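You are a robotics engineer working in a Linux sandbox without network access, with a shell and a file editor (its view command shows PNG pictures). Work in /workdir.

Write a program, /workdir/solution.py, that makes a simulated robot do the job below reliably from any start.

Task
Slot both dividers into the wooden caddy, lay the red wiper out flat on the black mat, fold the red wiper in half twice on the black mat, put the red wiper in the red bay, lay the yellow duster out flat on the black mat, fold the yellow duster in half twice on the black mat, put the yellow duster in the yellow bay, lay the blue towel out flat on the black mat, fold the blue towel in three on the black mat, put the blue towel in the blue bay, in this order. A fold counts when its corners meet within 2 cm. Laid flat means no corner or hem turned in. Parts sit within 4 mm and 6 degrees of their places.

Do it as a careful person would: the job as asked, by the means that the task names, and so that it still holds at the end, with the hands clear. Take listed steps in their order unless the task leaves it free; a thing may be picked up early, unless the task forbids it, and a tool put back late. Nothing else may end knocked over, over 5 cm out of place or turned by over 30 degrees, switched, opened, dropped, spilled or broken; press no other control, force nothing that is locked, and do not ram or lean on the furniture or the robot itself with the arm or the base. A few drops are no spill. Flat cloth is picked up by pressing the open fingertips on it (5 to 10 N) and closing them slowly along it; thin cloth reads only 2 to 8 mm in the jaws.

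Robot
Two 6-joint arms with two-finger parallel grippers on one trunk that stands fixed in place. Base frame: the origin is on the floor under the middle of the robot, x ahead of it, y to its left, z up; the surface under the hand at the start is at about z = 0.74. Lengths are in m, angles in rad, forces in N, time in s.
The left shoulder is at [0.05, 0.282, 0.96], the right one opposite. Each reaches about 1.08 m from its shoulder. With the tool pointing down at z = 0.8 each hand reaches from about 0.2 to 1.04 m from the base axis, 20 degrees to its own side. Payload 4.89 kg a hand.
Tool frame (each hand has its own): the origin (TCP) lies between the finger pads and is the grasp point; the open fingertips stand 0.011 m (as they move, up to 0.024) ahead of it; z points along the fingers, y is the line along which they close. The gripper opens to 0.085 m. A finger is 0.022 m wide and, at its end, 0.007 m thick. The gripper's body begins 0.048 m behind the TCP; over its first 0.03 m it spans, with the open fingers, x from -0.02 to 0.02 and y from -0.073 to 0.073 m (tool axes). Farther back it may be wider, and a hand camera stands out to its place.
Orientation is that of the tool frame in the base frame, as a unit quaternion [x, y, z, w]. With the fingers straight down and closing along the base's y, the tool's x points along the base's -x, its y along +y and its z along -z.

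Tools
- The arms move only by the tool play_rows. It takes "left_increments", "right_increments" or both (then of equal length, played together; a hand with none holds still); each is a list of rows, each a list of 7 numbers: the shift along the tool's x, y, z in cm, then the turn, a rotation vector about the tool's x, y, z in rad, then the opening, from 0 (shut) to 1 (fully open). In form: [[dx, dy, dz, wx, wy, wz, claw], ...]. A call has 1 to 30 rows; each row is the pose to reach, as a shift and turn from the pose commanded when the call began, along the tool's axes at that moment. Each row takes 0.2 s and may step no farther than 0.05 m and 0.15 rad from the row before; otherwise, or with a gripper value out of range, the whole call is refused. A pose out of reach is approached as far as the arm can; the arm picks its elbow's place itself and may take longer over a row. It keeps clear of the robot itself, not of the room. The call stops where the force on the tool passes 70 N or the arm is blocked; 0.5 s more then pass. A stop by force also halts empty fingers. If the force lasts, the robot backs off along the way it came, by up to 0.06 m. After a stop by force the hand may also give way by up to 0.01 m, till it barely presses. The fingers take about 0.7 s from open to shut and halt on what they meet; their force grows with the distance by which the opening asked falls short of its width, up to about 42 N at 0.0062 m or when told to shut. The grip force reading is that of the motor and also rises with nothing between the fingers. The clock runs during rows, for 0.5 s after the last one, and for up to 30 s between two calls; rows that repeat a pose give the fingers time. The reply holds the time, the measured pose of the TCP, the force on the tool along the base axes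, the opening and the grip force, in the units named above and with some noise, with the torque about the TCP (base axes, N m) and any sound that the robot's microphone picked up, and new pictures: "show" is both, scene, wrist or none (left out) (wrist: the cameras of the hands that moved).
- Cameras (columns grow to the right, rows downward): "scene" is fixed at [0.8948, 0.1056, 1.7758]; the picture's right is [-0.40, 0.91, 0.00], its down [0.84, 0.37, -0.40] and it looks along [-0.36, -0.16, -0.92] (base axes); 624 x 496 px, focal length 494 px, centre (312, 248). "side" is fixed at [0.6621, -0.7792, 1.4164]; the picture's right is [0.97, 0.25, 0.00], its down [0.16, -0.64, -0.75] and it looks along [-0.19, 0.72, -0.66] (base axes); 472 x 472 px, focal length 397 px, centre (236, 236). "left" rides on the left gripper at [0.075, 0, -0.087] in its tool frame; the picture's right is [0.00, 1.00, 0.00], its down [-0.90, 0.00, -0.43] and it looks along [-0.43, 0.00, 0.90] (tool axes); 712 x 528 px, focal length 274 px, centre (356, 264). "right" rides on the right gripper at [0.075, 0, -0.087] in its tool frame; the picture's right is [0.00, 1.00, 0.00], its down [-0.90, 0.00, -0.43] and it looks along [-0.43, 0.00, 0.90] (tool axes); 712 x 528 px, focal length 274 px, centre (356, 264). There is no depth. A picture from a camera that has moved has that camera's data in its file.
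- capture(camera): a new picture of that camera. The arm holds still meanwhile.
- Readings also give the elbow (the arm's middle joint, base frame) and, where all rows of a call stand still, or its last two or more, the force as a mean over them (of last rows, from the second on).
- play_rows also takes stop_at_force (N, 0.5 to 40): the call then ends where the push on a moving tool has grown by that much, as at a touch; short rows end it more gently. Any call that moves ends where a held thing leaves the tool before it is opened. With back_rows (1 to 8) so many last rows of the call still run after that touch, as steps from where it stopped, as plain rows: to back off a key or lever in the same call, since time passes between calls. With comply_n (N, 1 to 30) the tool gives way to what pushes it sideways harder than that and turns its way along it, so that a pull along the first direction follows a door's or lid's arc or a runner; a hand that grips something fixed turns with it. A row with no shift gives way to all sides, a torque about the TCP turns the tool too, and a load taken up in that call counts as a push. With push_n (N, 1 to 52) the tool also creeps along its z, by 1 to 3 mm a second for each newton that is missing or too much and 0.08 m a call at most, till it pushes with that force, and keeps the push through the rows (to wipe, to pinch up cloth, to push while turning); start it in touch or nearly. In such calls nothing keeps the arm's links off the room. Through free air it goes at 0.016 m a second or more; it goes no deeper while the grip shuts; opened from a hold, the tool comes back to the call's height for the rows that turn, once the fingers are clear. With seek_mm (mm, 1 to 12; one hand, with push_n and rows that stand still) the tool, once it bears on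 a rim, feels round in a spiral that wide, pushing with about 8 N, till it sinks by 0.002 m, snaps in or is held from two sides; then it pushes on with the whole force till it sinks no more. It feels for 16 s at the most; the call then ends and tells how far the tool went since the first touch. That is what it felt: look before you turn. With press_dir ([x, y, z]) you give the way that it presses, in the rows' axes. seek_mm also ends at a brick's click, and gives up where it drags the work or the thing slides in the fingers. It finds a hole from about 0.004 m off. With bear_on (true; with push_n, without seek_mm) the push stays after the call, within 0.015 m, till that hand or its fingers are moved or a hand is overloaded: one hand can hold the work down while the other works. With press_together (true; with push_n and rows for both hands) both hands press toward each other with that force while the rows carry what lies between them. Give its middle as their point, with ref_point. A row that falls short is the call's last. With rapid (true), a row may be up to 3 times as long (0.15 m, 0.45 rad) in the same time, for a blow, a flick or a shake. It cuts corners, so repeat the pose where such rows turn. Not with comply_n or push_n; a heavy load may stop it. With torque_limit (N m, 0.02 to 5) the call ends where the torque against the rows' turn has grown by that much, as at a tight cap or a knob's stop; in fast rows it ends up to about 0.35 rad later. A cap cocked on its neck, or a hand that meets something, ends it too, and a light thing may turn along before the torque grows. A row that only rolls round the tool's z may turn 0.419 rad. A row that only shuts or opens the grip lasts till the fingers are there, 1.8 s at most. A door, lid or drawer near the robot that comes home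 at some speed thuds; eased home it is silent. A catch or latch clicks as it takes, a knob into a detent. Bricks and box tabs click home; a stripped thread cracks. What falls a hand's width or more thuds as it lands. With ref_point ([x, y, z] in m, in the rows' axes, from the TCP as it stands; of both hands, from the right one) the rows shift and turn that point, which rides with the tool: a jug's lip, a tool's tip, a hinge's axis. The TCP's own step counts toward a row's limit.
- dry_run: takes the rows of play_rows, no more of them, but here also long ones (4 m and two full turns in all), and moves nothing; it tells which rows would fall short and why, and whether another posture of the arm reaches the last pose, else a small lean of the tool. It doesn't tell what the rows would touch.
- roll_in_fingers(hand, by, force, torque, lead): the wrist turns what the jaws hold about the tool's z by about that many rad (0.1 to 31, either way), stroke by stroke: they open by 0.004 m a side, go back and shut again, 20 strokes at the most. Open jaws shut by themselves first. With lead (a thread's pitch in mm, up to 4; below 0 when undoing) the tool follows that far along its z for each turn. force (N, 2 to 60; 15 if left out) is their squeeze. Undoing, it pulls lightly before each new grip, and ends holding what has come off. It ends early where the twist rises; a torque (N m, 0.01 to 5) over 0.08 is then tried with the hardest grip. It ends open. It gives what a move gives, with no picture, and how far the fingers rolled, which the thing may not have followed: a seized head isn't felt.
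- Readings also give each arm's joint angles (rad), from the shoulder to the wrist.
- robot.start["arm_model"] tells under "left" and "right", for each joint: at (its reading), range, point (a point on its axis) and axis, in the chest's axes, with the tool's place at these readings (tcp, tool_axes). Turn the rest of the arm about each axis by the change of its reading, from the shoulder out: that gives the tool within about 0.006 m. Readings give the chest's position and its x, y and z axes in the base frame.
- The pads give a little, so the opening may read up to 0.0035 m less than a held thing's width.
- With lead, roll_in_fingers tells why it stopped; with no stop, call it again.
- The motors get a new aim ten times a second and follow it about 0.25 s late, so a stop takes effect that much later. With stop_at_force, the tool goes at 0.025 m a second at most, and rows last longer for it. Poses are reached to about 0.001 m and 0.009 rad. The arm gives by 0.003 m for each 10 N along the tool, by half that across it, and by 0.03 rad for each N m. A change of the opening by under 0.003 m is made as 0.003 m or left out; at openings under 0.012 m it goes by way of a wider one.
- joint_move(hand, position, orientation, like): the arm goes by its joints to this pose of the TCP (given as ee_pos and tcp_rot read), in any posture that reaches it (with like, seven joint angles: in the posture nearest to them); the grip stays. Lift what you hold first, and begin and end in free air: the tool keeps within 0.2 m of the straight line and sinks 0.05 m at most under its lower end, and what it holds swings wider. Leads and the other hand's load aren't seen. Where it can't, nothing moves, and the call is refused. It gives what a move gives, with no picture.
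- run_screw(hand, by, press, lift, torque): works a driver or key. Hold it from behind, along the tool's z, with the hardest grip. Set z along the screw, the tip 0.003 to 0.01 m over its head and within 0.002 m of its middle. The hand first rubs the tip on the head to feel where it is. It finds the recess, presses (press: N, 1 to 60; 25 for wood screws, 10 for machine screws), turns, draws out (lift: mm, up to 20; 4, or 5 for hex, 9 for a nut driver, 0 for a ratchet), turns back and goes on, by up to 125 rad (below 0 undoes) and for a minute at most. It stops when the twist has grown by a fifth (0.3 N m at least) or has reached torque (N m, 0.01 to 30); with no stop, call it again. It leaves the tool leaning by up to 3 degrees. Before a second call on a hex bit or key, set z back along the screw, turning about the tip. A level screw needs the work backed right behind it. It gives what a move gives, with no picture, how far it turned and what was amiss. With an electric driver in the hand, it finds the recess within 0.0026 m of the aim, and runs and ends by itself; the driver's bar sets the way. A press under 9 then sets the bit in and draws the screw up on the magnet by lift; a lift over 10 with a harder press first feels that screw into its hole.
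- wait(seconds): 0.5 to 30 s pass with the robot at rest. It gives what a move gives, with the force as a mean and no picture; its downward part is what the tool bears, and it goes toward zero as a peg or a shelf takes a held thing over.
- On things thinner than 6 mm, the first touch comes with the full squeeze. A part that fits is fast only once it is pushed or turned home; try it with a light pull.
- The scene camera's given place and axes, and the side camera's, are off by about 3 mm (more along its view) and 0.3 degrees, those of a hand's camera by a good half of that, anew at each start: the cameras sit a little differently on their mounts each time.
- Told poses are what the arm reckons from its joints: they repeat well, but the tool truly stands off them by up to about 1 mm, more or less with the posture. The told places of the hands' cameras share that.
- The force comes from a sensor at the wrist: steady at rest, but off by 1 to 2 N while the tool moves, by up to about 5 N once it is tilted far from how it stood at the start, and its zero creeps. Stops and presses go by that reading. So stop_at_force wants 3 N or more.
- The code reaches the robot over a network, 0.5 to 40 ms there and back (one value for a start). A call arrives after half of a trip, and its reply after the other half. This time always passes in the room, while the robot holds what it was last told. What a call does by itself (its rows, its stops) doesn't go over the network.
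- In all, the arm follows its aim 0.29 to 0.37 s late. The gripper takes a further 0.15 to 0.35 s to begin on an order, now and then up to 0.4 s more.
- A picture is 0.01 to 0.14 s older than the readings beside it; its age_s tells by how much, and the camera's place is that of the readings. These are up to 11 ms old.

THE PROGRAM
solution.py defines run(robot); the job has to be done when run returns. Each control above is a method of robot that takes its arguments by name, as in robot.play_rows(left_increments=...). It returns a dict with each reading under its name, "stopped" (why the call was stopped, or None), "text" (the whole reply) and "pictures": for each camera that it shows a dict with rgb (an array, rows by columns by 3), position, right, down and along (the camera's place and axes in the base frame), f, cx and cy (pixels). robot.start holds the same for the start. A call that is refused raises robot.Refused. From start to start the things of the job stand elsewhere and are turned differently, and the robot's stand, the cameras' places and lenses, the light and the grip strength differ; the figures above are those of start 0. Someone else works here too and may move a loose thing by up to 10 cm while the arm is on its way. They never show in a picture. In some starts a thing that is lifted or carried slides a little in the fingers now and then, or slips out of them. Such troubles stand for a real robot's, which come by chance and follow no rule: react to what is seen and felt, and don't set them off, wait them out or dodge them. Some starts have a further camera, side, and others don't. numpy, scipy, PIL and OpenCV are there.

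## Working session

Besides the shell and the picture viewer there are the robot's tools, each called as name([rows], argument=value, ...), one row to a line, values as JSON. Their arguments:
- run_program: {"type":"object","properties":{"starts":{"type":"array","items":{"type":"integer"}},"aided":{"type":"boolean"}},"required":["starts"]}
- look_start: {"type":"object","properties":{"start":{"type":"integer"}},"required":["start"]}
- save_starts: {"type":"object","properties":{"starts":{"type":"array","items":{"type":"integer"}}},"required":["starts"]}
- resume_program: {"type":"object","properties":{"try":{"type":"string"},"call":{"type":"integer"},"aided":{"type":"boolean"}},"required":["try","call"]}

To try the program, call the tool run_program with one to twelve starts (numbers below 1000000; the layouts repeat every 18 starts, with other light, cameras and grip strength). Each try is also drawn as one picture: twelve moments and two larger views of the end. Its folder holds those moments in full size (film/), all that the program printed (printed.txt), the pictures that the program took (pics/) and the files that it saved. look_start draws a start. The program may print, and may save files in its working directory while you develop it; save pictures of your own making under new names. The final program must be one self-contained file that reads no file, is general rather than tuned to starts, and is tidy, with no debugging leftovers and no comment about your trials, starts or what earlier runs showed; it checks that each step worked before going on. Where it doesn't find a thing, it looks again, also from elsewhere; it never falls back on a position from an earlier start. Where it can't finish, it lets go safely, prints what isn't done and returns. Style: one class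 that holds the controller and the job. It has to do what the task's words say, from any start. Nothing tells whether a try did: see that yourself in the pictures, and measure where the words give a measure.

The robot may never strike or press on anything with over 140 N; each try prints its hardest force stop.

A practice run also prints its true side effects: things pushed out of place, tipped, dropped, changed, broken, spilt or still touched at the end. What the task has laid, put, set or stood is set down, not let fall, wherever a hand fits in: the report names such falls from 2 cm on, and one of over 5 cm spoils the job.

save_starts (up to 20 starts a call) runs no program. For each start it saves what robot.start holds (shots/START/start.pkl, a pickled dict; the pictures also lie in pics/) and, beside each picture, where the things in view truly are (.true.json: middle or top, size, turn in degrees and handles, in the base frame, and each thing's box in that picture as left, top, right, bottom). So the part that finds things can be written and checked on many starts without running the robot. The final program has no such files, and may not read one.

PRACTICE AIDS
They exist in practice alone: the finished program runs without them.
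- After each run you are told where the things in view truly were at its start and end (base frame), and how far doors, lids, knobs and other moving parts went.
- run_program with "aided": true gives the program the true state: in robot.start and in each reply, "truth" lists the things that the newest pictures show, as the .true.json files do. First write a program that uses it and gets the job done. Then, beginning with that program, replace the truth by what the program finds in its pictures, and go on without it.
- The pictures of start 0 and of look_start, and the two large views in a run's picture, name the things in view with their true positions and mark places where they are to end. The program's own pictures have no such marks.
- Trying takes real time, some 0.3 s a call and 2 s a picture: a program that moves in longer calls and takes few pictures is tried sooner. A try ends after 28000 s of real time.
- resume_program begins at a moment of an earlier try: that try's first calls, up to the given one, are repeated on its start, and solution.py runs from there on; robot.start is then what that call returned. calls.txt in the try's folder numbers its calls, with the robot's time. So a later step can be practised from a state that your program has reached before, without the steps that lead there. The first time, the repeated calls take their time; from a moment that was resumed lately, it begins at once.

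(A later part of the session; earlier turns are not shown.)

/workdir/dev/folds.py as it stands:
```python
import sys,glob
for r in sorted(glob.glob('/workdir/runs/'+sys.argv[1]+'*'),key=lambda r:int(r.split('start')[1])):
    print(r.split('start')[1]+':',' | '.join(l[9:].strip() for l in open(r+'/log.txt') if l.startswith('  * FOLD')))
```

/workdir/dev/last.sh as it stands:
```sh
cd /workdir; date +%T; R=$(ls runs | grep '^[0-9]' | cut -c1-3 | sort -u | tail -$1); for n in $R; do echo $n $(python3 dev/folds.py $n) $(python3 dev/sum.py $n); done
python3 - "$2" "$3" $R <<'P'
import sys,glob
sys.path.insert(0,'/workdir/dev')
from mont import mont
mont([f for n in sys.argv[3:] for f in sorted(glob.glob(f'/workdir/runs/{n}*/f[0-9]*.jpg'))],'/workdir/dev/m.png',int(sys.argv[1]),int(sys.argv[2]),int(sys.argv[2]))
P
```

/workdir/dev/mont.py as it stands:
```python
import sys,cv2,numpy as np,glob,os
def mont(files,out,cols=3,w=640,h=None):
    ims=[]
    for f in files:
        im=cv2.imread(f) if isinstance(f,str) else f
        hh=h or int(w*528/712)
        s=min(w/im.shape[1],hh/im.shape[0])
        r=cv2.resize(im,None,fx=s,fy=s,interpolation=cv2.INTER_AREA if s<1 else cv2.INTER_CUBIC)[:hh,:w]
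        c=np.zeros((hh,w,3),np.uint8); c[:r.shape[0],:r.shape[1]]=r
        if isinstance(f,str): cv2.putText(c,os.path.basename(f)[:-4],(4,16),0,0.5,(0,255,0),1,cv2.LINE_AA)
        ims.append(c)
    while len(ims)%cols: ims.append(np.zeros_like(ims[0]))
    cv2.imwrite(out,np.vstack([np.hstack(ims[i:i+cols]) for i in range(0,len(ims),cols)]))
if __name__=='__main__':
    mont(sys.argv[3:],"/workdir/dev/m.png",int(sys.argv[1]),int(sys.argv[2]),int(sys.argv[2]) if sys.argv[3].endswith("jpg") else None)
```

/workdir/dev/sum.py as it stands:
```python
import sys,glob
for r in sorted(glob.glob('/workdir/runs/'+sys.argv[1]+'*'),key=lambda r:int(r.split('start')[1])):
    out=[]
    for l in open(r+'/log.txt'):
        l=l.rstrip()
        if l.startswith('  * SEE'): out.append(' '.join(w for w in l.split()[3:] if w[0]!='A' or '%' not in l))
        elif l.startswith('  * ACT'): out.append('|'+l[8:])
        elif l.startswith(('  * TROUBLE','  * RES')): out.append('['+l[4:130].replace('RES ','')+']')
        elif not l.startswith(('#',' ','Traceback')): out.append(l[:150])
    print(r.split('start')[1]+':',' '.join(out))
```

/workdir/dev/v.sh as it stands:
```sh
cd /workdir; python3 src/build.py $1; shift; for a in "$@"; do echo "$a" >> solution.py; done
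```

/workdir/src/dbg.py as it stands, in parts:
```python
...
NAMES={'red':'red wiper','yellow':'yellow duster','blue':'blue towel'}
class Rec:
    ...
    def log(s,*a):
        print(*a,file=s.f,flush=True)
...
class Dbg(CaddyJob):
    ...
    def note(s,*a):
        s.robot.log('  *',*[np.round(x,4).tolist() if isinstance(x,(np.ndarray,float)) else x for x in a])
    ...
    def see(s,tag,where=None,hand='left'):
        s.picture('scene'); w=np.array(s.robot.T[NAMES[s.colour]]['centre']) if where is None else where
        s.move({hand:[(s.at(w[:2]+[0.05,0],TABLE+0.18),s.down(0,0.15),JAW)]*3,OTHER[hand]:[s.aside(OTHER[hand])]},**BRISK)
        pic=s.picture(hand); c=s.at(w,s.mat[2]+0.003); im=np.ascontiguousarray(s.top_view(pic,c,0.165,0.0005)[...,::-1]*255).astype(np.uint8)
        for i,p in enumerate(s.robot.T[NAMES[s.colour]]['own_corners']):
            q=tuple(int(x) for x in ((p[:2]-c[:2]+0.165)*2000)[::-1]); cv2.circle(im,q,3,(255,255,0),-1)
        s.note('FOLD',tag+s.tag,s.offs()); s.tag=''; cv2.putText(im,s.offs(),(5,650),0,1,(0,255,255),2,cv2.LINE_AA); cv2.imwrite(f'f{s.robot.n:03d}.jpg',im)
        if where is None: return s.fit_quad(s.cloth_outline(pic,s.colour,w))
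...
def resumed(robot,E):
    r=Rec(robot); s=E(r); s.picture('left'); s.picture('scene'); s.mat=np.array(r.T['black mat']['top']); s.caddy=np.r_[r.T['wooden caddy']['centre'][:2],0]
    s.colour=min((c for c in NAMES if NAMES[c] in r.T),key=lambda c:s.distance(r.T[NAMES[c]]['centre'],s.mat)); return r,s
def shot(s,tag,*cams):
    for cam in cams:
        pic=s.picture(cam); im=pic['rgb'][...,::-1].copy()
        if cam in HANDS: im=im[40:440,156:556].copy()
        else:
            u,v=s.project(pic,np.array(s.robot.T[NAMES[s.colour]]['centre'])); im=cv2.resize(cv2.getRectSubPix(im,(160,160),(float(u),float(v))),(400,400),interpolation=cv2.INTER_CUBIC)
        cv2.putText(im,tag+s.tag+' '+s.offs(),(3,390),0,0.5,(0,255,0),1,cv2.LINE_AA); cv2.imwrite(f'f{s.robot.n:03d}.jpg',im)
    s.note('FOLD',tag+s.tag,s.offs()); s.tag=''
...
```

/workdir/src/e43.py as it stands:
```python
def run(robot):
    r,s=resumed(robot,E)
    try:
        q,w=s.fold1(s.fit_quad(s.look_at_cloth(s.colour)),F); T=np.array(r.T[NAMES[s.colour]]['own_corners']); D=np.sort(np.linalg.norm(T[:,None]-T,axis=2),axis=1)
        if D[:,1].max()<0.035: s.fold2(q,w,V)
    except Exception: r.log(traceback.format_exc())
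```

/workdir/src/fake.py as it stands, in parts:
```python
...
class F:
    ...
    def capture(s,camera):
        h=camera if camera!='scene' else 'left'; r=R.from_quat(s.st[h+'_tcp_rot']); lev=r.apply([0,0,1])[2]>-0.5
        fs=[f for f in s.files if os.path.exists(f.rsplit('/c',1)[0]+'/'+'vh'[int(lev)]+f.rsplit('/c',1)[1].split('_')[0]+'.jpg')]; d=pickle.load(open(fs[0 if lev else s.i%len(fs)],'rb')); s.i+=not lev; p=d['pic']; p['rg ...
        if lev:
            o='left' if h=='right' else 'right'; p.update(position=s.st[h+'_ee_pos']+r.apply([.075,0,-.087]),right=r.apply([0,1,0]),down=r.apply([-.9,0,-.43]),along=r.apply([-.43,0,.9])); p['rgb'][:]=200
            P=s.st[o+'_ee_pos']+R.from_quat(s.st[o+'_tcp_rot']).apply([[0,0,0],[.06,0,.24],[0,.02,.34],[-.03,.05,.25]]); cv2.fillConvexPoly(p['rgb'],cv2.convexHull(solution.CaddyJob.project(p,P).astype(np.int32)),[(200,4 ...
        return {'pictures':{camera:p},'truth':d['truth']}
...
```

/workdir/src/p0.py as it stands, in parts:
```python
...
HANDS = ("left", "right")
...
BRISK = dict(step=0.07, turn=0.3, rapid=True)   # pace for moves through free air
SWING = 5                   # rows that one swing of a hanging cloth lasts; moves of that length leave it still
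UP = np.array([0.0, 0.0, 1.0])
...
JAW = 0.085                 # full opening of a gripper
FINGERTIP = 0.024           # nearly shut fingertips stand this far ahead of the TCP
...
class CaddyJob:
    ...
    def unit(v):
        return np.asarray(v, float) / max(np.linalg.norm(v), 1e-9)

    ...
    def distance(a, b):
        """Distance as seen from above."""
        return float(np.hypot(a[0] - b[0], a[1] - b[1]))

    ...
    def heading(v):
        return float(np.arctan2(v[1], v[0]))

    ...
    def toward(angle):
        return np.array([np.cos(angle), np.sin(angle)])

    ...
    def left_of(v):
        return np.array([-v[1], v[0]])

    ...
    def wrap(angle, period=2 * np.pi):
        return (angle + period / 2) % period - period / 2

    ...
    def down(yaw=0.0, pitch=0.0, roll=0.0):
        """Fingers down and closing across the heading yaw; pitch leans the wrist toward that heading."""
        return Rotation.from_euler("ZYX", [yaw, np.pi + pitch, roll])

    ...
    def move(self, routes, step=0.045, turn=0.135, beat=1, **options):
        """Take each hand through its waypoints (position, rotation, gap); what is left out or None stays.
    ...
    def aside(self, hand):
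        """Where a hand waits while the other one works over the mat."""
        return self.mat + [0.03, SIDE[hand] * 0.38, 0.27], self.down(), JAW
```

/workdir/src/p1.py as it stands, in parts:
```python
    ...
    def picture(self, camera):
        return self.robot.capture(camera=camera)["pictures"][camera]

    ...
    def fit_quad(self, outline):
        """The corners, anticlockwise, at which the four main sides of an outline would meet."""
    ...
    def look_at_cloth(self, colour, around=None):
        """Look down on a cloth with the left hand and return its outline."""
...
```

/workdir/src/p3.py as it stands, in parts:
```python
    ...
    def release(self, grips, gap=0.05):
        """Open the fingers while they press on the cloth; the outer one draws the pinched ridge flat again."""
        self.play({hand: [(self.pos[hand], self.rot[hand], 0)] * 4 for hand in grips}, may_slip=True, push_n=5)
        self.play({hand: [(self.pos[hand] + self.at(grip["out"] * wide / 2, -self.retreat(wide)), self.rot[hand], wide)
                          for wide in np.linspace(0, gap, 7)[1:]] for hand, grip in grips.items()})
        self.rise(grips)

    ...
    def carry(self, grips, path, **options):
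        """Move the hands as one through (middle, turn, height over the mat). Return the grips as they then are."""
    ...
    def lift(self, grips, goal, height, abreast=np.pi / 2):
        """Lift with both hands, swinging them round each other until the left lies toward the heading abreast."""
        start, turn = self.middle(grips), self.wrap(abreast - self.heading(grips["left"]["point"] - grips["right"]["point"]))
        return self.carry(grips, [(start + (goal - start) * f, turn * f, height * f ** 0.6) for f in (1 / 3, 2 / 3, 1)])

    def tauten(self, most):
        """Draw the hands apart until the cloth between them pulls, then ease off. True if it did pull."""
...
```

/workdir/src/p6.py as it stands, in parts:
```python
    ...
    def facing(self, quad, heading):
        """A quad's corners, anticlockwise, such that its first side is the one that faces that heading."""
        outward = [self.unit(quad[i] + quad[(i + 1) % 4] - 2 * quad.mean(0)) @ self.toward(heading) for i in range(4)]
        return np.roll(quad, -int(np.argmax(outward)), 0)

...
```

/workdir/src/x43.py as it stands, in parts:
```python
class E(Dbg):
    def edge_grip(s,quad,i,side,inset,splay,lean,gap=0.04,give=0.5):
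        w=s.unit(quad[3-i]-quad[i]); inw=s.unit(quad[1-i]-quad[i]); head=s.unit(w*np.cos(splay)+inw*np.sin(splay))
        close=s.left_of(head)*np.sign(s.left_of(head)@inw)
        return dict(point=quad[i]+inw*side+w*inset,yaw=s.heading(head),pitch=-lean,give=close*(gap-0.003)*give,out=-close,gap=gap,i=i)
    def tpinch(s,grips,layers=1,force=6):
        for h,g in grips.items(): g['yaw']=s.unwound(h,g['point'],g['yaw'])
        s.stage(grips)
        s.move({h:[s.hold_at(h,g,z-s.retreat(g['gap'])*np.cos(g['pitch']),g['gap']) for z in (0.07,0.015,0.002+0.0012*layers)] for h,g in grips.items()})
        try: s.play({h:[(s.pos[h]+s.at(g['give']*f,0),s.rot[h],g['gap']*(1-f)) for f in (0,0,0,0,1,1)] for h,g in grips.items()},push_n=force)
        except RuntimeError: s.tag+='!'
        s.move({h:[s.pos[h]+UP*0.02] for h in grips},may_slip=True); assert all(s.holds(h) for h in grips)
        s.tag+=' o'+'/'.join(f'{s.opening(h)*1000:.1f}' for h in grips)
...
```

```bash
cd /workdir && cat src/p5.py src/p6.py src/e30.py src/build.py src/x39.py
```

```text
    # ------------------------------------------------------------------ laying a cloth out flat

    def runway(self, way, along):
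        """A place on the line along which a cloth is dragged onto the mat, toward +x or -x, clear of the robot."""
        return np.array([max(self.mat[0] + way * along, 0.21), self.mat[1] + 0.008])

    def drag_down(self, grips, way):
        """Drag the cloth that hangs between both hands down onto the mat, and let go."""
        self.carry(grips, [(self.runway(way, -0.23), 0, height) for height in (0.29, 0.25)], beat=SWING)
        path = ((-0.14, 0.21), (0.08, 0.028), (0.11, 0.009), (0.11, 0.004))
        self.carry(grips, [(self.runway(way, along), 0, height) for along, height in path], step=0.035)
        self.release(grips)

    def spread_out(self, grips, way):
        grips = self.lift(grips, self.runway(way, -0.23), 0.28)
        self.tauten(max(0.28 - self.distance(*self.pos.values()), 0.02))
        self.drag_down(grips, way)

    def best_pair(self, outline, corners):
        """The best way to take a cloth by two neighbouring corners, as (cost, grips, way), or None."""
        found = []
        for first, second in itertools.permutations([corner for corner in corners if corner["doubt"] < 2.5], 2):
            line = second["point"] - first["point"]
            span, run = np.linalg.norm(line), (second["index"] - first["index"]) % len(outline) / 1000
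            astray = np.arccos(np.clip([first["sides"][0] @ line / span, -second["sides"][1] @ line / span], -1, 1))
            in_line = span > 0.22 and astray.max() < 0.3
            if not 0.18 < span < 0.295 or astray.max() > 0.9 or not (in_line or 0.225 < run < 0.33):
                continue
            for way in (1, -1):
                grips = {hand: dict(grip, give=-grip["out"] * PINCH / 2)
                         for hand, grip in zip(HANDS[::-way], (self.hem_grip(first, 1), self.hem_grip(second, 0)))}
                if way * line[1] > -0.03 and all(self.can_pinch(grip) for grip in grips.values()):
                    cost = self.plan_pair(grips)
                    if cost is not None:
                        found.append((0.3 * cost + first["doubt"] + second["doubt"] + astray.sum(), grips, way))
        return min(found, key=lambda option: option[0], default=None)

    def can_pinch(self, grip):
        """Whether both fingers stand on the same level and clear of the caddy."""
        fingers = [grip["point"] + way * 0.026 * grip["out"] - self.mat[:2] for way in (1, -1)]
        on_mat = [np.abs(finger).max() < MAT_SIZE / 2 + 0.005 for finger in fingers]
        return on_mat[0] == on_mat[1] and all(finger[1] > -0.16 or finger[0] > 0.3 for finger in fingers)

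    def first_grip(self, outline, corners):
        """The left hand's grip on the most promising tip of a crumpled cloth."""
        middle, found = outline.mean(0), []
        for corner in corners:
            for side in (0, 1):
                grip = self.hem_grip(corner, side)
                if corner["doubt"] > 2.5 or corner["runs"][1 - side] < 0.045:
                    inward = self.unit(self.unit(sum(corner["sides"])) + self.unit(middle - corner["point"]))
                    grip = dict(point=corner["point"] + inward * 0.03, out=self.left_of(inward) if side else -inward)
                grip["body"] = self.heading(sum(corner["sides"]))
                turn = self.wrap(-np.pi / 2 - grip["body"])
                for cost, yaw, pitch in self.stances("left", grip, self.mat, turn, (0, -0.2, 0.2, -0.4, 0.4, -0.6))[:1]:
                    cost += min(corner["doubt"], 4) - 12 * self.distance(corner["point"], middle)
                    cost += 3 * (not self.can_pinch(grip)) - 5 * min(corner["runs"][1 - side], 0.08)
                    cost += sum(2 for point in self.missed if self.distance(point, grip["point"]) < 0.02)
                    found.append((cost, dict(grip, yaw=yaw, pitch=pitch)))
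        if not found:
            raise RuntimeError("no tip of the cloth is in reach")
        return min(found, key=lambda option: option[0])[1]

    def open_up(self, colour, outline, corners):
        """Lift a crumpled cloth, pass it on until it hangs by a corner, and spread it between that and a second one."""
        grip = self.first_grip(outline, corners)
        self.mark('S', [grip])  #D
        if not self.pinch({"left": grip}, 0.038):
            self.missed.append(grip["point"])
            return self.put_back({"left": grip})
        self.missed = []
        self.go("left", self.pos["left"] + self.at(self.unit(self.mat[:2] - grip["point"]) * 0.08, 0.2))
        holder, missed, outs = "left", [], {"left": np.zeros(2)}
        for _ in range(6):
            views, hand = self.scan(colour, holder), OTHER[holder]
            lowest, shoulder = self.lowest_tip(views), self.best_shoulder(views, missed)
            by_corner = lowest["point"][2] < -0.29 and shoulder and len(missed) < 2
            target = shoulder if by_corner else lowest
            if not self.nip(holder, target):
                missed.append(target["point"])
            if self.holds(hand):
                outs[hand] = np.array([-1.0, 0])
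                if by_corner and self.holds(holder):
                    yaws = {hand: self.unwound(hand, self.pos[hand], self.yaw(self.rot[hand])) for hand in HANDS}
                    self.tag += f' y{np.degrees(self.wrap(yaws[holder] + SIDE[holder] * np.pi / 2)):.0f}'  #D
                    return self.drag_down({hand: dict(yaw=yaw - outs[hand].any() * self.wrap(yaw - np.pi / 2, np.pi),
                                                      pitch=0.0, out=outs[hand]) for hand, yaw in yaws.items()}, -1)
                self.move({holder: [(None, None, 0.06), self.pos[holder] + [0, SIDE[holder] * 0.06, 0.06]]})
                holder, missed = hand, []
        raise RuntimeError("no second corner of the cloth could be taken")

    def lies_flat(self, outline):
        quad = self.fit_quad(outline)
        sides = np.linalg.norm(quad - np.roll(quad, -1, 0), axis=1)
        lacking = [np.linalg.norm(outline - point, axis=1).min() for point in quad]
        ring = (quad * 1000).astype(np.float32)
        astray = max(abs(cv2.pointPolygonTest(ring, (1000 * x, 1000 * y), True)) for x, y in outline[::4]) / 1000
        self.note('FLAT', sides, np.array(lacking), astray, self.area(outline))  #D
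        return sides.min() > 0.235 and sides.max() < 0.3 and max(lacking) < 0.012 and astray < 0.01

    def lay_flat(self, colour, around, rounds=25):
        self.missed = []
        for _ in range(rounds):
            try:
                outline = self.look_at_cloth(colour, around)
                around = None
                if self.lies_flat(outline):
                    return outline
                corners = self.corners(outline)
                pair = self.best_pair(outline, corners) if self.area(outline) > 0.028 else None
                if pair:
                    _, grips, way = pair
                    self.mark('P', grips.values())  #D
                    if self.pinch(grips):
                        self.spread_out(grips, way)
                    else:
                        self.put_back(grips)
                else:
                    self.open_up(colour, outline, corners)
                around = outline.mean(0) if self.missed else None
            except RuntimeError as trouble:
                self.note('TROUBLE', trouble); self.tag += ' !'  #D
                self.set_down()
        return None

    def set_down(self):
        """After trouble: lower any cloth still held onto the mat, open and get the hands clear."""
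        holding = [hand for hand in HANDS if self.holds(hand)]
        self.rise()
        for hand in HANDS:
            if hand not in holding:
                self.move({hand: [self.aside(hand)]})
        if holding:
            shift = self.mat - np.mean([self.pos[hand] for hand in holding], axis=0)
            self.move({hand: [self.at(self.pos[hand] + shift, z) for z in (TABLE + 0.3, self.mat[2] + 0.045)]
                       + [(None, None, PINCH)] for hand in holding})
            self.rise(holding)

    # ------------------------------------------------------------------ folding and stowing
    # A fold is made by pinching up its crease with both hands and laying the hanging flaps down together.

    def facing(self, quad, heading):
        """A quad's corners, anticlockwise, such that its first side is the one that faces that heading."""
        outward = [self.unit(quad[i] + quad[(i + 1) % 4] - 2 * quad.mean(0)) @ self.toward(heading) for i in range(4)]
        return np.roll(quad, -int(np.argmax(outward)), 0)

    def crease_grips(self, quad, share, inset):
        """Grips for both hands on the line that lies a share of the way in from a quad's first side."""
        ends = [quad[i] + share * (quad[3 - i] - quad[i]) for i in (0, 1)]
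        out = -self.left_of(self.unit(ends[1] - ends[0]))
        right, left = sorted(ends, key=lambda end: end[1] + 0.2 * end[0])
        line = self.unit(left - right)
        pitch = float(np.clip((0.16 - self.distance(left, right) + 2 * inset) * 4.2, 0, 0.42))
        grips = {}
        for hand, end in zip(HANDS, (left, right)):
            point = end - SIDE[hand] * line * inset
            grips[hand] = dict(point=point, out=out, pitch=-pitch, yaw=self.unwound(hand, point, self.heading(-SIDE[hand] * line)))
        return grips

    def let_go(self, grips, gap=0.024):
        """Open toward the crease, so that it falls forward and the layers behind it stay put."""
        self.spy('down')  #D
        self.play({hand: [(self.pos[hand] + self.at(grip["out"] * wide / 2, 0), self.rot[hand], wide)
                          for wide in np.linspace(0, gap, 4)[1:]] for hand, grip in grips.items()})
        self.rise(grips)

    def stretch(self, first, second, amount):
        """Press on two points of the cloth and draw them apart."""
        right, left = sorted((first, second), key=lambda point: point[1] + 0.2 * point[0])
        line = self.unit(left - right)
        grips = {hand: dict(point=point, pitch=0.0, yaw=self.unwound(hand, point, self.heading(-SIDE[hand] * line)))
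                 for hand, point in zip(HANDS, (left, right))}
        self.approach(grips, 0.013)
        self.play({hand: [(self.pos[hand] + self.at(SIDE[hand] * line * amount * f / 2, 0), self.rot[hand], 0.013)
                          for f in (0, 0, 0, 0, 0, 0.25, 0.5, 0.75, 1, 1, 0.9)] for hand in HANDS}, push_n=4)
        self.rise()

    def square_up(self, colour, outline):
        """Smooth the cloth along its diagonals until they are of one length."""
        quad = self.fit_quad(outline)
        for _ in range(3):
            lengths = np.linalg.norm(quad[:2] - quad[2:], axis=1)
            if np.ptp(lengths) < 0.007:
                break
            ends = quad[lengths.argmin()::2]
            self.stretch(*(end + self.unit(quad.mean(0) - end) * 0.03 for end in ends), 0.6 * np.ptp(lengths) + 0.005)
            quad = self.fit_quad(self.look_at_cloth(colour))
        return quad

    def lay_over(self, grips, drop, layers, lay):
        way = self.toward(lay)
        end = self.mat[:2] + way * (drop / 2 - 0.015)
        grips = self.lift(grips, end - way * 0.19, drop + 0.03, np.pi / 2 + self.wrap(lay, np.pi))
        self.spy('air', way)  #D
        path = ((0.19, drop - 0.005), (0.13, drop - 0.025), (0.08, 0.07), (0.03, 0.028), (0, 0.003 + 0.003 * layers))
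        grips = self.carry(grips, [(end - way * back, 0, height) for back, height in path], step=0.025)
        self.last = {hand: dict(grip, out=way) for hand, grip in grips.items()}
        self.let_go(self.last)

    def fold_in_half(self, quad, layers, lay):
        """Fold a quad's first side onto the opposite one; the crease ends up facing the heading lay."""
        grips = self.crease_grips(quad, 0.5, 0.03 if layers == 1 else 0.02)
        if not self.pinch(grips, self.fgap, layers):
            self.put_back(grips)
            return False
        self.lay_over(grips, (self.distance(quad[0], quad[3]) + self.distance(quad[1], quad[2])) / 4, layers, lay)
        return True

    def fold_in_three(self, quad):
        """Pinch up the line a third of the way in from a quad's first side and lay it on the opposite side."""
        grips = self.crease_grips(quad, 1 / 3, 0.03)
        if not self.pinch(grips):
            self.put_back(grips)
            return False
        start, end = self.middle(grips), quad[2:].mean(0)
        way, third = self.unit(end - start), self.distance(start, end) / 2
        self.spy('pinched', way)  #D
        path = [((start + end) / 2 - way * (third - 0.01) * np.cos(angle), 0, 0.008 + (third - 0.025) * np.sin(angle))
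                for angle in np.linspace(0, np.pi, 9)[2:]]
        grips = self.carry(grips, path, step=0.02)
        self.let_go({hand: dict(grip, out=way) for hand, grip in grips.items()})
        return True

    def stow_packet(self, quad, colour):
        """Take a twice folded cloth by its crease, the quad's first side, and draw it over the rim into its bay."""
        length = self.distance(quad[0], quad[3])
        grips = self.regrip(quad)
        if not grips:
            return False
        rim = self.placed(self.caddy, np.add(PATCHES[colour][:2], (0.09, 0)))
        way = -self.toward(self.caddy[2])
        self.carry(grips, [(quad.mean(0), 0, length), (quad.mean(0), 0, length + 0.07)])
        grips = self.carry(grips, [(rim - way * 0.03, self.wrap(self.heading(way) - self.heading(grips["left"]["out"])), height)
                                   for height in (length + 0.07, length + 0.015)], beat=SWING)
        self.spy('air', way)  #D
        path = ((0.03, length - 0.005), (0.1, 0.06), (0.13, 0.03), (0.14, 0.011))
        self.let_go(self.carry(grips, [(rim + way * past, 0, height) for past, height in path], step=0.025), 0.022)
        return True

    def stow_strip(self, quad, colour):
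        """Take a cloth that is folded in three by one end, the quad's first side, and draw it along its bay."""
        length = self.distance(quad[0], quad[3])
        out = self.unit(quad[:2].mean(0) - quad.mean(0))
        grip = dict(point=quad[:2].mean(0) - out * 0.03, out=out)
        bay, way = self.placed(self.caddy, PATCHES[colour]), -self.toward(self.caddy[2])
        turn = self.wrap(self.heading(way) - self.heading(out))
        _, yaw, pitch = self.stances("right", grip, bay, turn)[0]
        grips = {"right": dict(grip, yaw=yaw, pitch=pitch)}
        self.move({"left": [self.aside("left")]}, **BRISK)
        if not self.pinch(grips, layers=3):
            self.put_back(grips)
            return False
        self.carry(grips, [(quad.mean(0), 0, height) for height in (length - 0.04, length + 0.07)])
        grips = self.carry(grips, [(bay - way * 0.16, turn, height) for height in (length + 0.07, length)], beat=SWING)
        self.spy('air', way)  #D
        path = ((-0.08, length - 0.05), (0.11, 0.03), (0.125, 0.012), (0.125, 0.008))
        self.release(self.carry(grips, [(bay + way * along, 0, height) for along, height in path], step=0.03), 0.04)
        return True

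class E(Dbg):
    def regrip(s,quad):
        if s.hover:
            s.move({h:[s.hold_at(h,g,z,0.034) for z in (0.07,0.02,0.006)]+[(None,None,0.0)] for h,g in s.last.items()})
            s.move({h:[s.pos[h]+UP*0.02] for h in HANDS},may_slip=True); s.tag+=' hov'+'/'.join(f'{s.opening(h)*1000:.1f}' for h in HANDS)
            if all(s.holds(h) for h in HANDS): return s.last
            s.put_back(s.last)
        grips=s.crease_grips(quad,0.004/s.distance(quad[0],quad[3]),0.026)
        if s.pinch(grips,0.04,4): return grips
        s.put_back(grips)
def run(robot):
    k=startno(robot); r=Rec(robot); s=E(r)
    s.colour=colour=['red','yellow','red','blue'][k%4] if k not in (6,10) else 'yellow'
    s.fgap=[0.034,0.042,0.05][k%3]; s.hover=k%2==0; s.note('FOLD',colour,s.fgap)
    try:
        s.find_mat()
        for name in SLOTS:
            s.find_caddy(); s.gauge_caddy()
            s.slot_divider(name); s.look_from('right',s.caddy,1.0); t=r.T[name+' divider']; s.note('RES',np.round(np.subtract(t['centre'],r.T['wooden caddy']['centre'])*1000).astype(int),int(r.clock))
        o=s.lay_flat(colour,np.array(r.T[NAMES[colour]]['centre'])[:2],7); s.note('RES',int(r.clock))
        assert o is not None
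        q=s.square_up(colour,o)
        if colour=='blue':
            q=s.facing(q,0.0)
            if s.distance(q[0],q[1])>s.distance(q[0],q[3]): q=s.facing(q,np.pi/2)
            assert s.fold_in_three(q); q=s.see('f3')
            q=min((s.facing(q,a) for a in (np.pi,-np.pi/2)),key=lambda q:s.distance(q[0],q[1]))
            assert s.stow_strip(q,colour)
        else:
            assert s.fold_in_half(s.facing(q,np.pi),1,1.25*np.pi); q=s.see('f1')
            assert s.fold_in_half(s.facing(q,0.75*np.pi),2,np.pi); q=s.see('f2')
            assert s.stow_packet(s.facing(q,np.pi),colour)
        s.see('bay',s.placed(s.caddy,PATCHES[colour]),'right')
    except Exception: r.log(traceback.format_exc())
import sys,glob
parts=''.join(open(f).read() for f in sorted(glob.glob('/workdir/src/p[0-8].py')))
if len(sys.argv)>1:
    out=parts+open('/workdir/src/dbg.py').read()+''.join(open('/workdir/src/'+f).read() for f in sys.argv[1].split('+'))
else:
    out=''.join(l for l in (parts+open('/workdir/src/p9.py').read()).splitlines(True) if not l.rstrip().endswith('#D'))
compile(out,'solution.py','exec')
open(sys.argv[2] if len(sys.argv)>2 else '/workdir/solution.py','w').write(out)
class E(Dbg):
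    def tpinch(s,grips,layers=1,force=6):
        s.move({h:[s.hold_at(h,g,z-s.retreat(g['gap'])*np.cos(g['pitch']),g['gap']) for z in (0.07,0.015,0.002+0.0012*layers)] for h,g in grips.items()})
        s.play({h:[(s.pos[h]+s.at(g['give'],0)*f,s.rot[h],g['gap']*(1-f)) for f in (0,0,0,0,1,1)] for h,g in grips.items()},push_n=force)
        s.move({h:[s.pos[h]+UP*0.02] for h in grips},may_slip=True)
        s.tag+=' o'+'/'.join(f'{s.opening(h)*1000:.1f}' for h in grips)
    def widths(s,hands,q):
        c=s.at(q.mean(0),s.mat[2]+0.003); views=[s.top_view(s.picture(h),c,0.2) for h in hands]; masks=[s.colour_mask(v,s.colour) for v in views]
        o=s.outlines(np.any(masks,0),c,0.2)[0]; k=s.facing(s.fit_quad(o),s.heading(q[0]+q[1]-q[2]-q[3]))
        w=np.array([s.distance(k[i],k[3-i]) for i in (0,1)]); u=s.unit(q[2]+q[3]-q[0]-q[1])
        s.note('FOLD','W',np.int32(w*1000),'slid',np.int32((k[2:]-q[2:])@u*1000)); return w
    def arc(s,grips,high,low=0.009):
        s.move({h:[s.hold_at(h,dict(g,point=(g['from']+g['end'])/2+(g['from']-g['end'])/2*np.cos(f),pitch=g['pitch']+(g['p1']-g['pitch'])*min(f/1.8,1),yaw=g['yaw']+g.get('dy',0)*min(f/2.4,1)),
                             0.009+(low-0.009)*f/np.pi+high*np.sin(f)) for f in np.radians((30,50,70,90,110,130,150,165,180))] for h,g in grips.items()},step=0.03)
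        for g in grips.values(): g.update(point=g['end'],pitch=g['p1'],yaw=g['yaw']+g.pop('dy',0)); g['from']=g['end']
    def finger(s,p,rot,gap,way):
        y=np.sign(rot.apply([0,1,0])[:2]@way)
        return p-rot.apply([0,y*(gap/2+0.0035),FINGERTIP-s.retreat(gap)]),rot,gap
    def pinplough(s,pins,w,yaws):
        R=lambda h,a:Rotation.from_rotvec(np.cross(s.at(w,0),UP)*a)*s.down(yaws[h])
        s.move({h:[s.finger(s.at(p,s.mat[2]+z),R(h,0.06),0.013,-w) for z in (0.06,0.015,0.005)] for h,p in pins.items()})
        s.play({h:[(s.pos[h],s.rot[h],0.013)]*5 for h in pins},push_n=5)
        P={h:s.pos[h]-s.finger(np.zeros(3),s.rot[h],0.013,-w)[0] for h in pins}
        s.play({h:[s.finger(P[h],R(h,a),g,-w) for g,a in ((.02,.05),(.028,.05),(.036,.06),(.044,.08),(.052,.1))] for h in pins})
        s.tag+=' F'+'/'.join(f'{s.force(h)[2]:.0f}' for h in pins)
        s.play({h:[s.finger(P[h],R(h,a),g,-w) for g,a in ((.06,.12),(.068,.12),(.076,.1),(.085,.06),(.085,.05))] for h in pins})
        s.tag+=' F'+'/'.join(f'{s.force(h)[2]:.0f}' for h in pins); s.shot('end','left'); s.rise(pins)
```

View /workdir/dev/m.png

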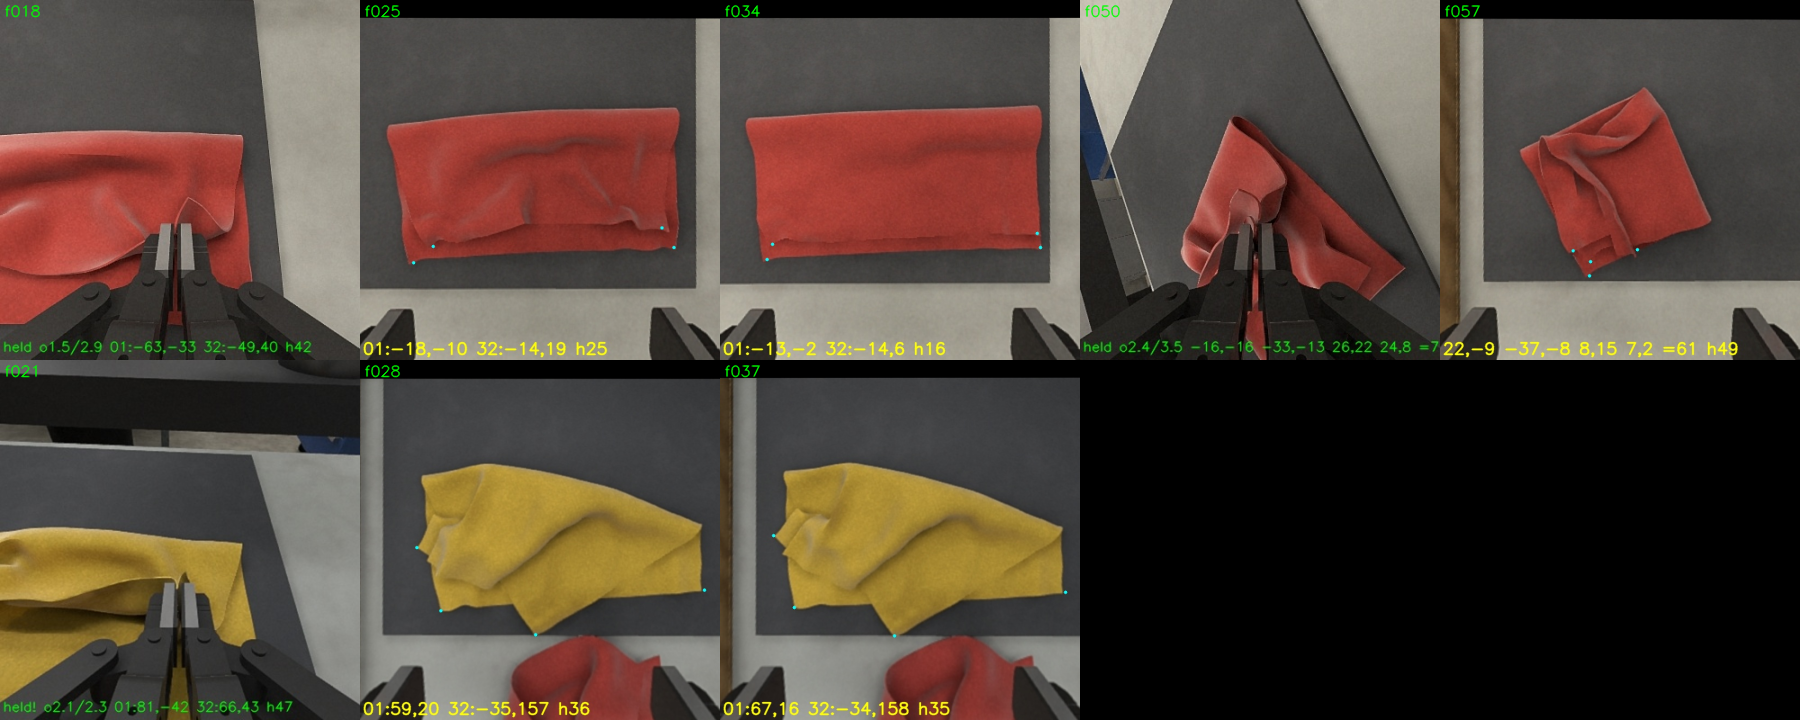

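```bash
cd /workdir && cat > src/x52.py <<'E'
class E2(E):
    def truth(s):
        s.picture('scene'); return np.array(s.robot.T[NAMES[s.colour]]['own_corners'])
    def hangfold(s,q,face=0.0):
        q=s.facing(q,face); out=s.toward(face); order=(0,1) if q[0][1]>q[1][1] else (1,0)
        grips={}
        for h,i in zip(HANDS,order):
            g=s.edge_grip(q,i,0.028,0.016,0,0); g['yaw']=s.wrap(g['yaw'],np.pi); grips[h]=g
        s.tpinch(grips)
        P=lambda a:s.mat[:2]+out*a+[0,0.01]
        grips=s.lift(grips,P(0.15),0.28); s.tauten(max(0.28-s.distance(*s.pos.values()),0.02))
        s.carry(grips,[(P(0.15),0,z) for z in (0.29,0.255)],beat=SWING)
        s.shot('hang','side' if 'side' in s.cams else 'scene'); s.note('FOLD',np.int32((np.array(s.robot.T[NAMES[s.colour]]['own_corners'])-s.mat)*1000).tolist())
        s.carry(grips,[(P(a),0,z) for a,z in ((0.06,0.215),(-0.08,0.115))],step=0.035)
        s.shot('half','left'); T=s.truth(); s.note('FOLD',np.int32((T-s.mat)*1000).tolist())
        for back,z in ((0.06,0.06),(0.025,0.025),(0,0.006)):
            low=T[np.argsort(T[:,2])[:2]][:,:2]; low=low[np.argsort(-low[:,1])]; turn=s.wrap(s.heading(low[0]-low[1])-s.heading(s.pos['left']-s.pos['right'])); o=s.left_of(s.unit(low[1]-low[0]))*out[0]
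            end=low.mean(0)-o*0.016
            grips=s.carry(grips,[(end-o*0.11,turn,0.115)]*(back>0.05)+[(end-o*back,turn,z)],step=0.025)
            if back>0.05: s.shot(f'b{back}','left'); T=s.truth(); s.note('FOLD',np.int32((T-s.mat)*1000).tolist())
        s.shot('down','left'); s.release(grips); return s.see('f1')
def run(robot):
    r,s=resumed(robot,E2); s.cams=[]
    try: robot.capture(camera='side'); s.cams=['side']
    except Exception: pass
    try:
        s.hangfold(s.fit_quad(s.look_at_cloth(s.colour)))
    except Exception: r.log(traceback.format_exc())
E
sh dev/v.sh x43.py+x52.py; cat src/fake.py | head -40
```

```text
# offline smoke test: kinematic fake robot that returns stored pictures
import sys,pickle,glob,os,random,numpy as np,cv2
from scipy.spatial.transform import Rotation as R
sys.path.insert(0,'/workdir'); os.makedirs('/tmp/f',exist_ok=True); os.chdir('/tmp/f')
import solution, json
class F:
    class Refused(Exception): pass
    def __init__(s,k,files):
        s.start=pickle.load(open(f'/workdir/shots/{k}/start.pkl','rb')); s.start['truth']=json.load(open(f'/workdir/shots/{k}/pics/000_scene.true.json'))['things']; s.st=dict(s.start); s.st.pop('pictures'); s.files=files; s.i=0; s.k=k
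    def play_rows(s,**kw):
        for h in('left','right'):
            rows=kw.get(h+'_increments')
            if not rows: continue
            assert 1<=len(rows)<=30; a=np.vstack([np.zeros(7),rows]); m=3 if kw.get('rapid') else 1
            assert np.linalg.norm(np.diff(a[:,:3],axis=0),axis=1).max()<=5*m+1e-6, 'step'
            rs=R.from_rotvec(a[:,3:6]); assert (rs[:-1].inv()*rs[1:]).magnitude().max()<=0.15*m,'turn'
            assert a[:,6].min()>=0 and a[:,6].max()<=1
            r=R.from_quat(s.st[h+'_tcp_rot']); s.st[h+'_ee_pos']=np.round(s.st[h+'_ee_pos']+r.apply(a[-1,:3])/100,4).tolist(); s.st[h+'_tcp_rot']=(r*rs[-1]).as_quat().tolist(); s.st[h+'_opening']=max(0.002,a[-1,6]*0.085); n=len(rows)
        s.st['clock']+=0.5+0.2*n; s.st['stopped']=None; s.st['text']=''
        return dict(s.st)
    def capture(s,camera):
        h=camera if camera!='scene' else 'left'; r=R.from_quat(s.st[h+'_tcp_rot']); lev=r.apply([0,0,1])[2]>-0.5
        fs=[f for f in s.files if os.path.exists(f.rsplit('/c',1)[0]+'/'+'vh'[int(lev)]+f.rsplit('/c',1)[1].split('_')[0]+'.jpg')]; d=pickle.load(open(fs[0 if lev else s.i%len(fs)],'rb')); s.i+=not lev; p=d['pic']; p['rgb']=cv2.imdecode(p['rgb'],1)
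        if lev:
            o='left' if h=='right' else 'right'; p.update(position=s.st[h+'_ee_pos']+r.apply([.075,0,-.087]),right=r.apply([0,1,0]),down=r.apply([-.9,0,-.43]),along=r.apply([-.43,0,.9])); p['rgb'][:]=200
            P=s.st[o+'_ee_pos']+R.from_quat(s.st[o+'_tcp_rot']).apply([[0,0,0],[.06,0,.24],[0,.02,.34],[-.03,.05,.25]]); cv2.fillConvexPoly(p['rgb'],cv2.convexHull(solution.CaddyJob.project(p,P).astype(np.int32)),[(200,40,40),(200,160,20),(40,80,160)][s.k%3])
        return {'pictures':{camera:p},'truth':d['truth']}
for run in sys.argv[1:]:
    solution.run(F(int(run.split('start')[1])%18,sorted(glob.glob(f'/workdir/runs/{run}/c*.pkl'))))
    L=open('log.txt').read().split('\n'); print(run,'; '.join(l[4:60] for l in L if l.startswith(('  * ACT','  * TROUBLE')))[:400]); print('\n'.join(l for l in L if l and not l.startswith(('#','  * ')))[-700:])
```

resume_program(try="030_start8", call=182, aided=true)

```text
start 8: the program ran to its end; ended at 304 s after 29 calls; force stops 0; side effects: none; picture: runs/052_start8/film.png
truly, at the start (base frame, m): long divider middle [0.869, -0.218, 0.772], turned -72.0 degrees; short divider middle [0.831, -0.231, 0.772], turned -72.0 degrees; red wiper middle [0.775, 0.136, 0.758], its own corners [[0.716, 0.223, 0.758], [0.71, 0.139, 0.742], [0.831, 0.101, 0.741], [0.793, 0.208, 0.741]], 24% lying open; black mat top [0.512, 0.125, 0.744], turned -90.0 degrees; red bay top [0.472, -0.155, 0.746], turned -90.0 degrees; yellow duster middle [0.973, 0.147, 0.753], its own corners [[0.956, 0.261, 0.741], [0.949, 0.17, 0.74], [0.94, 0.021, 0.741], [0.976, 0.175, 0.763]], 23% lying open; yellow bay top [0.662, -0.155, 0.746], turned -90.0 degrees; blue towel middle [0.685, 0.417, 0.757],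 its own corners [[0.704, 0.509, 0.741], [0.726, 0.397, 0.741], [0.666, 0.329, 0.741], [0.572, 0.373, 0.741]], 26% lying open; blue bay top [0.567, -0.31, 0.746], turned -90.0 degrees; long stitching lock middle [0.722, -0.59, 0.748], turned -90.0 degrees; short stitching lock middle [0.722, -0.54, 0.748], turned -96.0 degrees; medium stitching lock middle [0.722, -0.64, 0.748], turned -84.0 degrees; red scrap tray middle [0.727, 0.565, 0.756], turned -90.0 degrees
truly, at the end (base frame, m): long divider middle [0.567, -0.241, 0.77], turned 0.0 degrees; short divider middle [0.567, -0.155, 0.77], turned 90.0 degrees; red wiper middle [0.388, 0.117, 0.748], its own corners [[0.411, 0.24, 0.745], [0.41, 0.252, 0.756], [0.442, 0.025, 0.771], [0.461, 0.006, 0.745]], 46% lying open; black mat top [0.512, 0.125, 0.744], turned -90.0 degrees; red bay top [0.472, -0.155, 0.746], turned -90.0 degrees; yellow duster middle [0.973, 0.147, 0.753], its own corners [[0.956, 0.261, 0.741], [0.949, 0.17, 0.74], [0.94, 0.021, 0.741], [0.976, 0.175, 0.763]], 23% lying open; yellow bay top [0.662, -0.155, 0.746], turned -90.0 degrees; blue towel middle [0.685, 0.417, 0.757], its own corners [[0.704, 0.509, 0.741], [0.726, 0.397, 0.741], [0.666, 0.329, 0.741], [0.572, 0.373, 0.741]], 26% lying open; blue bay top [0.567, -0.31, 0.746], turned -90.0 degrees; wooden caddy middle [0.567, -0.225, 0.762], turned -90.0 degrees; divider rest middle [0.849, -0.224, 0.752], turned -72.0 degrees; short stitching lock middle [0.722, -0.54, 0.748], turned -96.0 degrees
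```

resume_program(try="030_start5", call=127, aided=true)

```text
start 5: the program ran to its end; ended at 226 s after 29 calls; force stops 0; side effects: none; picture: runs/053_start5/film.png
truly, at the start (base frame, m): long divider middle [0.761, -0.22, 0.772], turned -88.0 degrees; short divider middle [0.721, -0.221, 0.772], turned -88.0 degrees; red wiper middle [0.653, 0.142, 0.754], its own corners [[0.596, 0.221, 0.741], [0.612, 0.161, 0.741], [0.692, 0.138, 0.763], [0.605, 0.202, 0.748]], 25% lying open; black mat top [0.412, 0.125, 0.744], turned -90.0 degrees; red bay top [0.372, -0.155, 0.746], turned -90.0 degrees; yellow duster middle [0.87, 0.131, 0.754], its own corners [[0.867, 0.245, 0.743], [0.844, 0.157, 0.74], [0.877, -0.004, 0.741], [0.867, 0.17, 0.76]], 21% lying open; yellow bay top [0.562, -0.155, 0.746], turned -90.0 degrees; blue towel middle [0.619, 0.416, 0.759], its own corners [[0.63, 0.484, 0.744], [0.669, 0.4, 0.741], [0.603, 0.33, 0.741], [0.506, 0.376, 0.741]], 27% lying open; blue bay top [0.467, -0.31, 0.746], turned -90.0 degrees; divider rest middle [0.741, -0.221, 0.752], turned -88.0 degrees; wooden caddy middle [0.467, -0.225, 0.762], turned -90.0 degrees; red scrap tray middle [0.627, 0.565, 0.756], turned -90.0 degrees
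truly, at the end (base frame, m): long divider middle [0.468, -0.241, 0.77], turned -180.0 degrees; short divider middle [0.467, -0.155, 0.77], turned -90.0 degrees; red wiper middle [0.652, 0.142, 0.754], its own corners [[0.596, 0.221, 0.741], [0.612, 0.161, 0.741], [0.692, 0.138, 0.764], [0.605, 0.204, 0.747]], 25% lying open; black mat top [0.412, 0.125, 0.744], turned -90.0 degrees; red bay top [0.372, -0.156, 0.746], turned -90.0 degrees; yellow duster middle [0.344, 0.131, 0.747], its own corners [[0.408, 0.009, 0.749], [0.42, 0.011, 0.745], [0.396, 0.266, 0.747], [0.397, 0.256, 0.75]], 50% lying open; yellow bay top [0.562, -0.156, 0.746], turned -90.0 degrees; blue towel middle [0.619, 0.416, 0.759], its own corners [[0.63, 0.484, 0.744], [0.669, 0.4, 0.741], [0.603, 0.33, 0.741], [0.506, 0.376, 0.741]], 27% lying open; blue bay top [0.467, -0.311, 0.746], turned -90.0 degrees; wooden caddy middle [0.467, -0.225, 0.762], turned -90.0 degrees; divider rest middle [0.741, -0.221, 0.752], turned -88.0 degrees; short stitching lock middle [0.622, -0.54, 0.748], turned -96.0 degrees
```

```bash
cd /workdir && sh dev/last.sh 2 5 360
```

```text
09:00:05
052 8: hang o8.4/3.3 d174 F2 01:197,21 32:195,-44 | [[117, 129, 50], [165, 108, 247], [165, -74, 264], [120, -118, 68]] | half 01:106,25 32:125,-44 | [[-30, 131, 1], [-64, 106, 106], [-66, -76, 126], [-21, -120, 1]] | b0.06 01:-7,22 32:19,-40 h72 | [[-96, 121, 1], [-89, 99, 51], [-84, -82, 69], [-65, -123, 1]] | down 01:-5,21 32:18,-27 h22 | f1 01:1,-12 32:19,-19 h27 8: 95%
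053 5: hang o2.1/2.3 d184 F2 03:-11,-184 12:-2,-243 | [[164, -81, 254], [118, -116, 55], [130, 127, 53], [165, 103, 243]] | half 01:-113,34 32:-93,-21 | [[-65, -82, 113], [4, -117, 1], [3, 124, 11], [-64, 103, 103]] | b0.06 01:-53,28 32:-45,-26 h73 | [[-56, -90, 59], [-4, -119, 1], [-12, 123, 10], [-57, 97, 48]] | down 01:-11,28 32:0,-22 h20 | f1 01:-12,-2 32:1,-10 h14 5: 95%
```

View /workdir/dev/m.png

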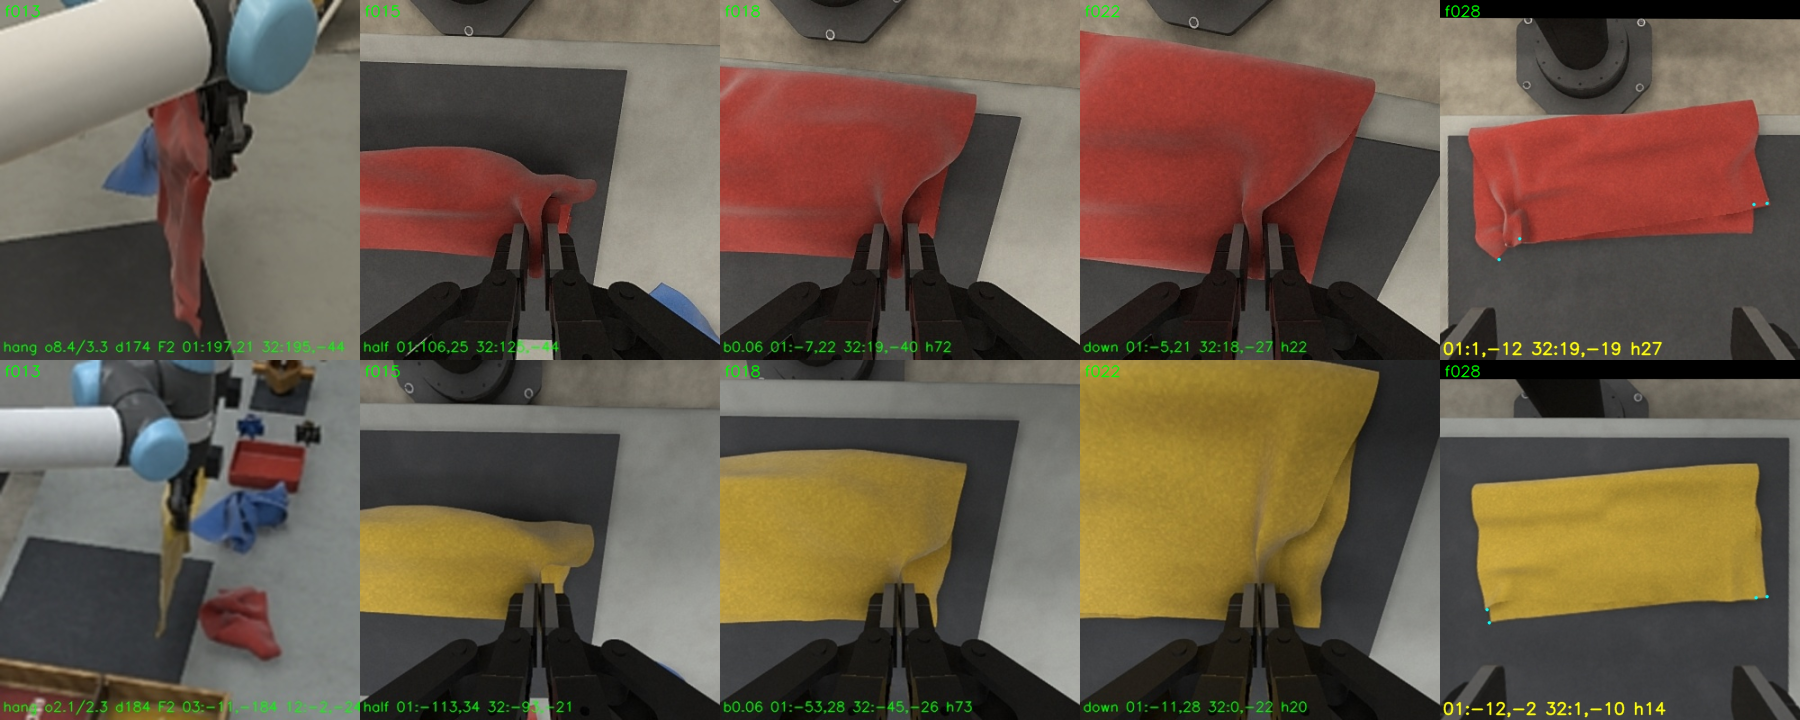

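```bash
cd /workdir
cat > src/x54.py <<'E'
class E2(E):
    def truth(s,tag=''):
        s.picture('scene'); T=np.array(s.robot.T[NAMES[s.colour]]['own_corners']); s.note('FOLD',tag,np.int32((T-s.mat)*1000).tolist()); return T
    def hang2(s,q,side=0.056,gap=0.044,force=8):
        q=s.facing(q,np.pi/2); i=int(q[1][0]>q[0][0]); h='left'
        g=s.edge_grip(q,i,side,0.018,0,0,gap,0); g['yaw']=s.wrap(g['yaw']+np.pi); turn=-g['yaw']; grips={h:g}
        s.tpinch(grips,2,force)
        P=lambda a:s.mat[:2]+[a,0]
        s.carry(grips,[(g['point']-[0,0.03],0,0.12),(g['point']-[0,0.06],0,0.28)])
        grips=s.carry(grips,[(P(0.17),turn,z) for z in (0.29,0.255)],beat=SWING)
        s.move({'right':[(s.mat+[0.03,-0.2,0.15],s.down(np.pi/2,-0.5),JAW)]},**BRISK)
        s.shot('hang','right'); s.truth()
        grips=s.carry(grips,[(P(a),0,z) for a,z in ((0.11,0.205),(-0.01,0.115))],step=0.035)
        s.shot('half','right'); T=s.truth()
        for back,z in ((0.035,0.06),(0.015,0.03),(0,0.009)):
            k=np.argsort(T[:,2]) if z>0.05 else k
            d=(T[k[:2]].mean(0)-T[k[2:]].mean(0))[:2]; tip=(s.pos[h]+s.rot[h].apply(UP*FINGERTIP))[:2]
            end=T[k[:2]].mean(0)[:2]+[-0.018,side]
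            grips=s.carry(grips,[(end-[back,0],0,z)],step=0.025)
            if z>0.02: T=s.truth()
        s.shot('down','right'); s.release({h:dict(g,out=np.zeros(2))},0.075); s.move({'right':[s.aside('right')]},**BRISK); return s.see('f2')
def run(robot):
    r,s=resumed(robot,E2)
    try:
        s.hang2(s.fit_quad(s.look_at_cloth(s.colour)))
    except Exception: r.log(traceback.format_exc())
E
sh dev/v.sh x43.py+x54.py
```

```text
(no output)
```

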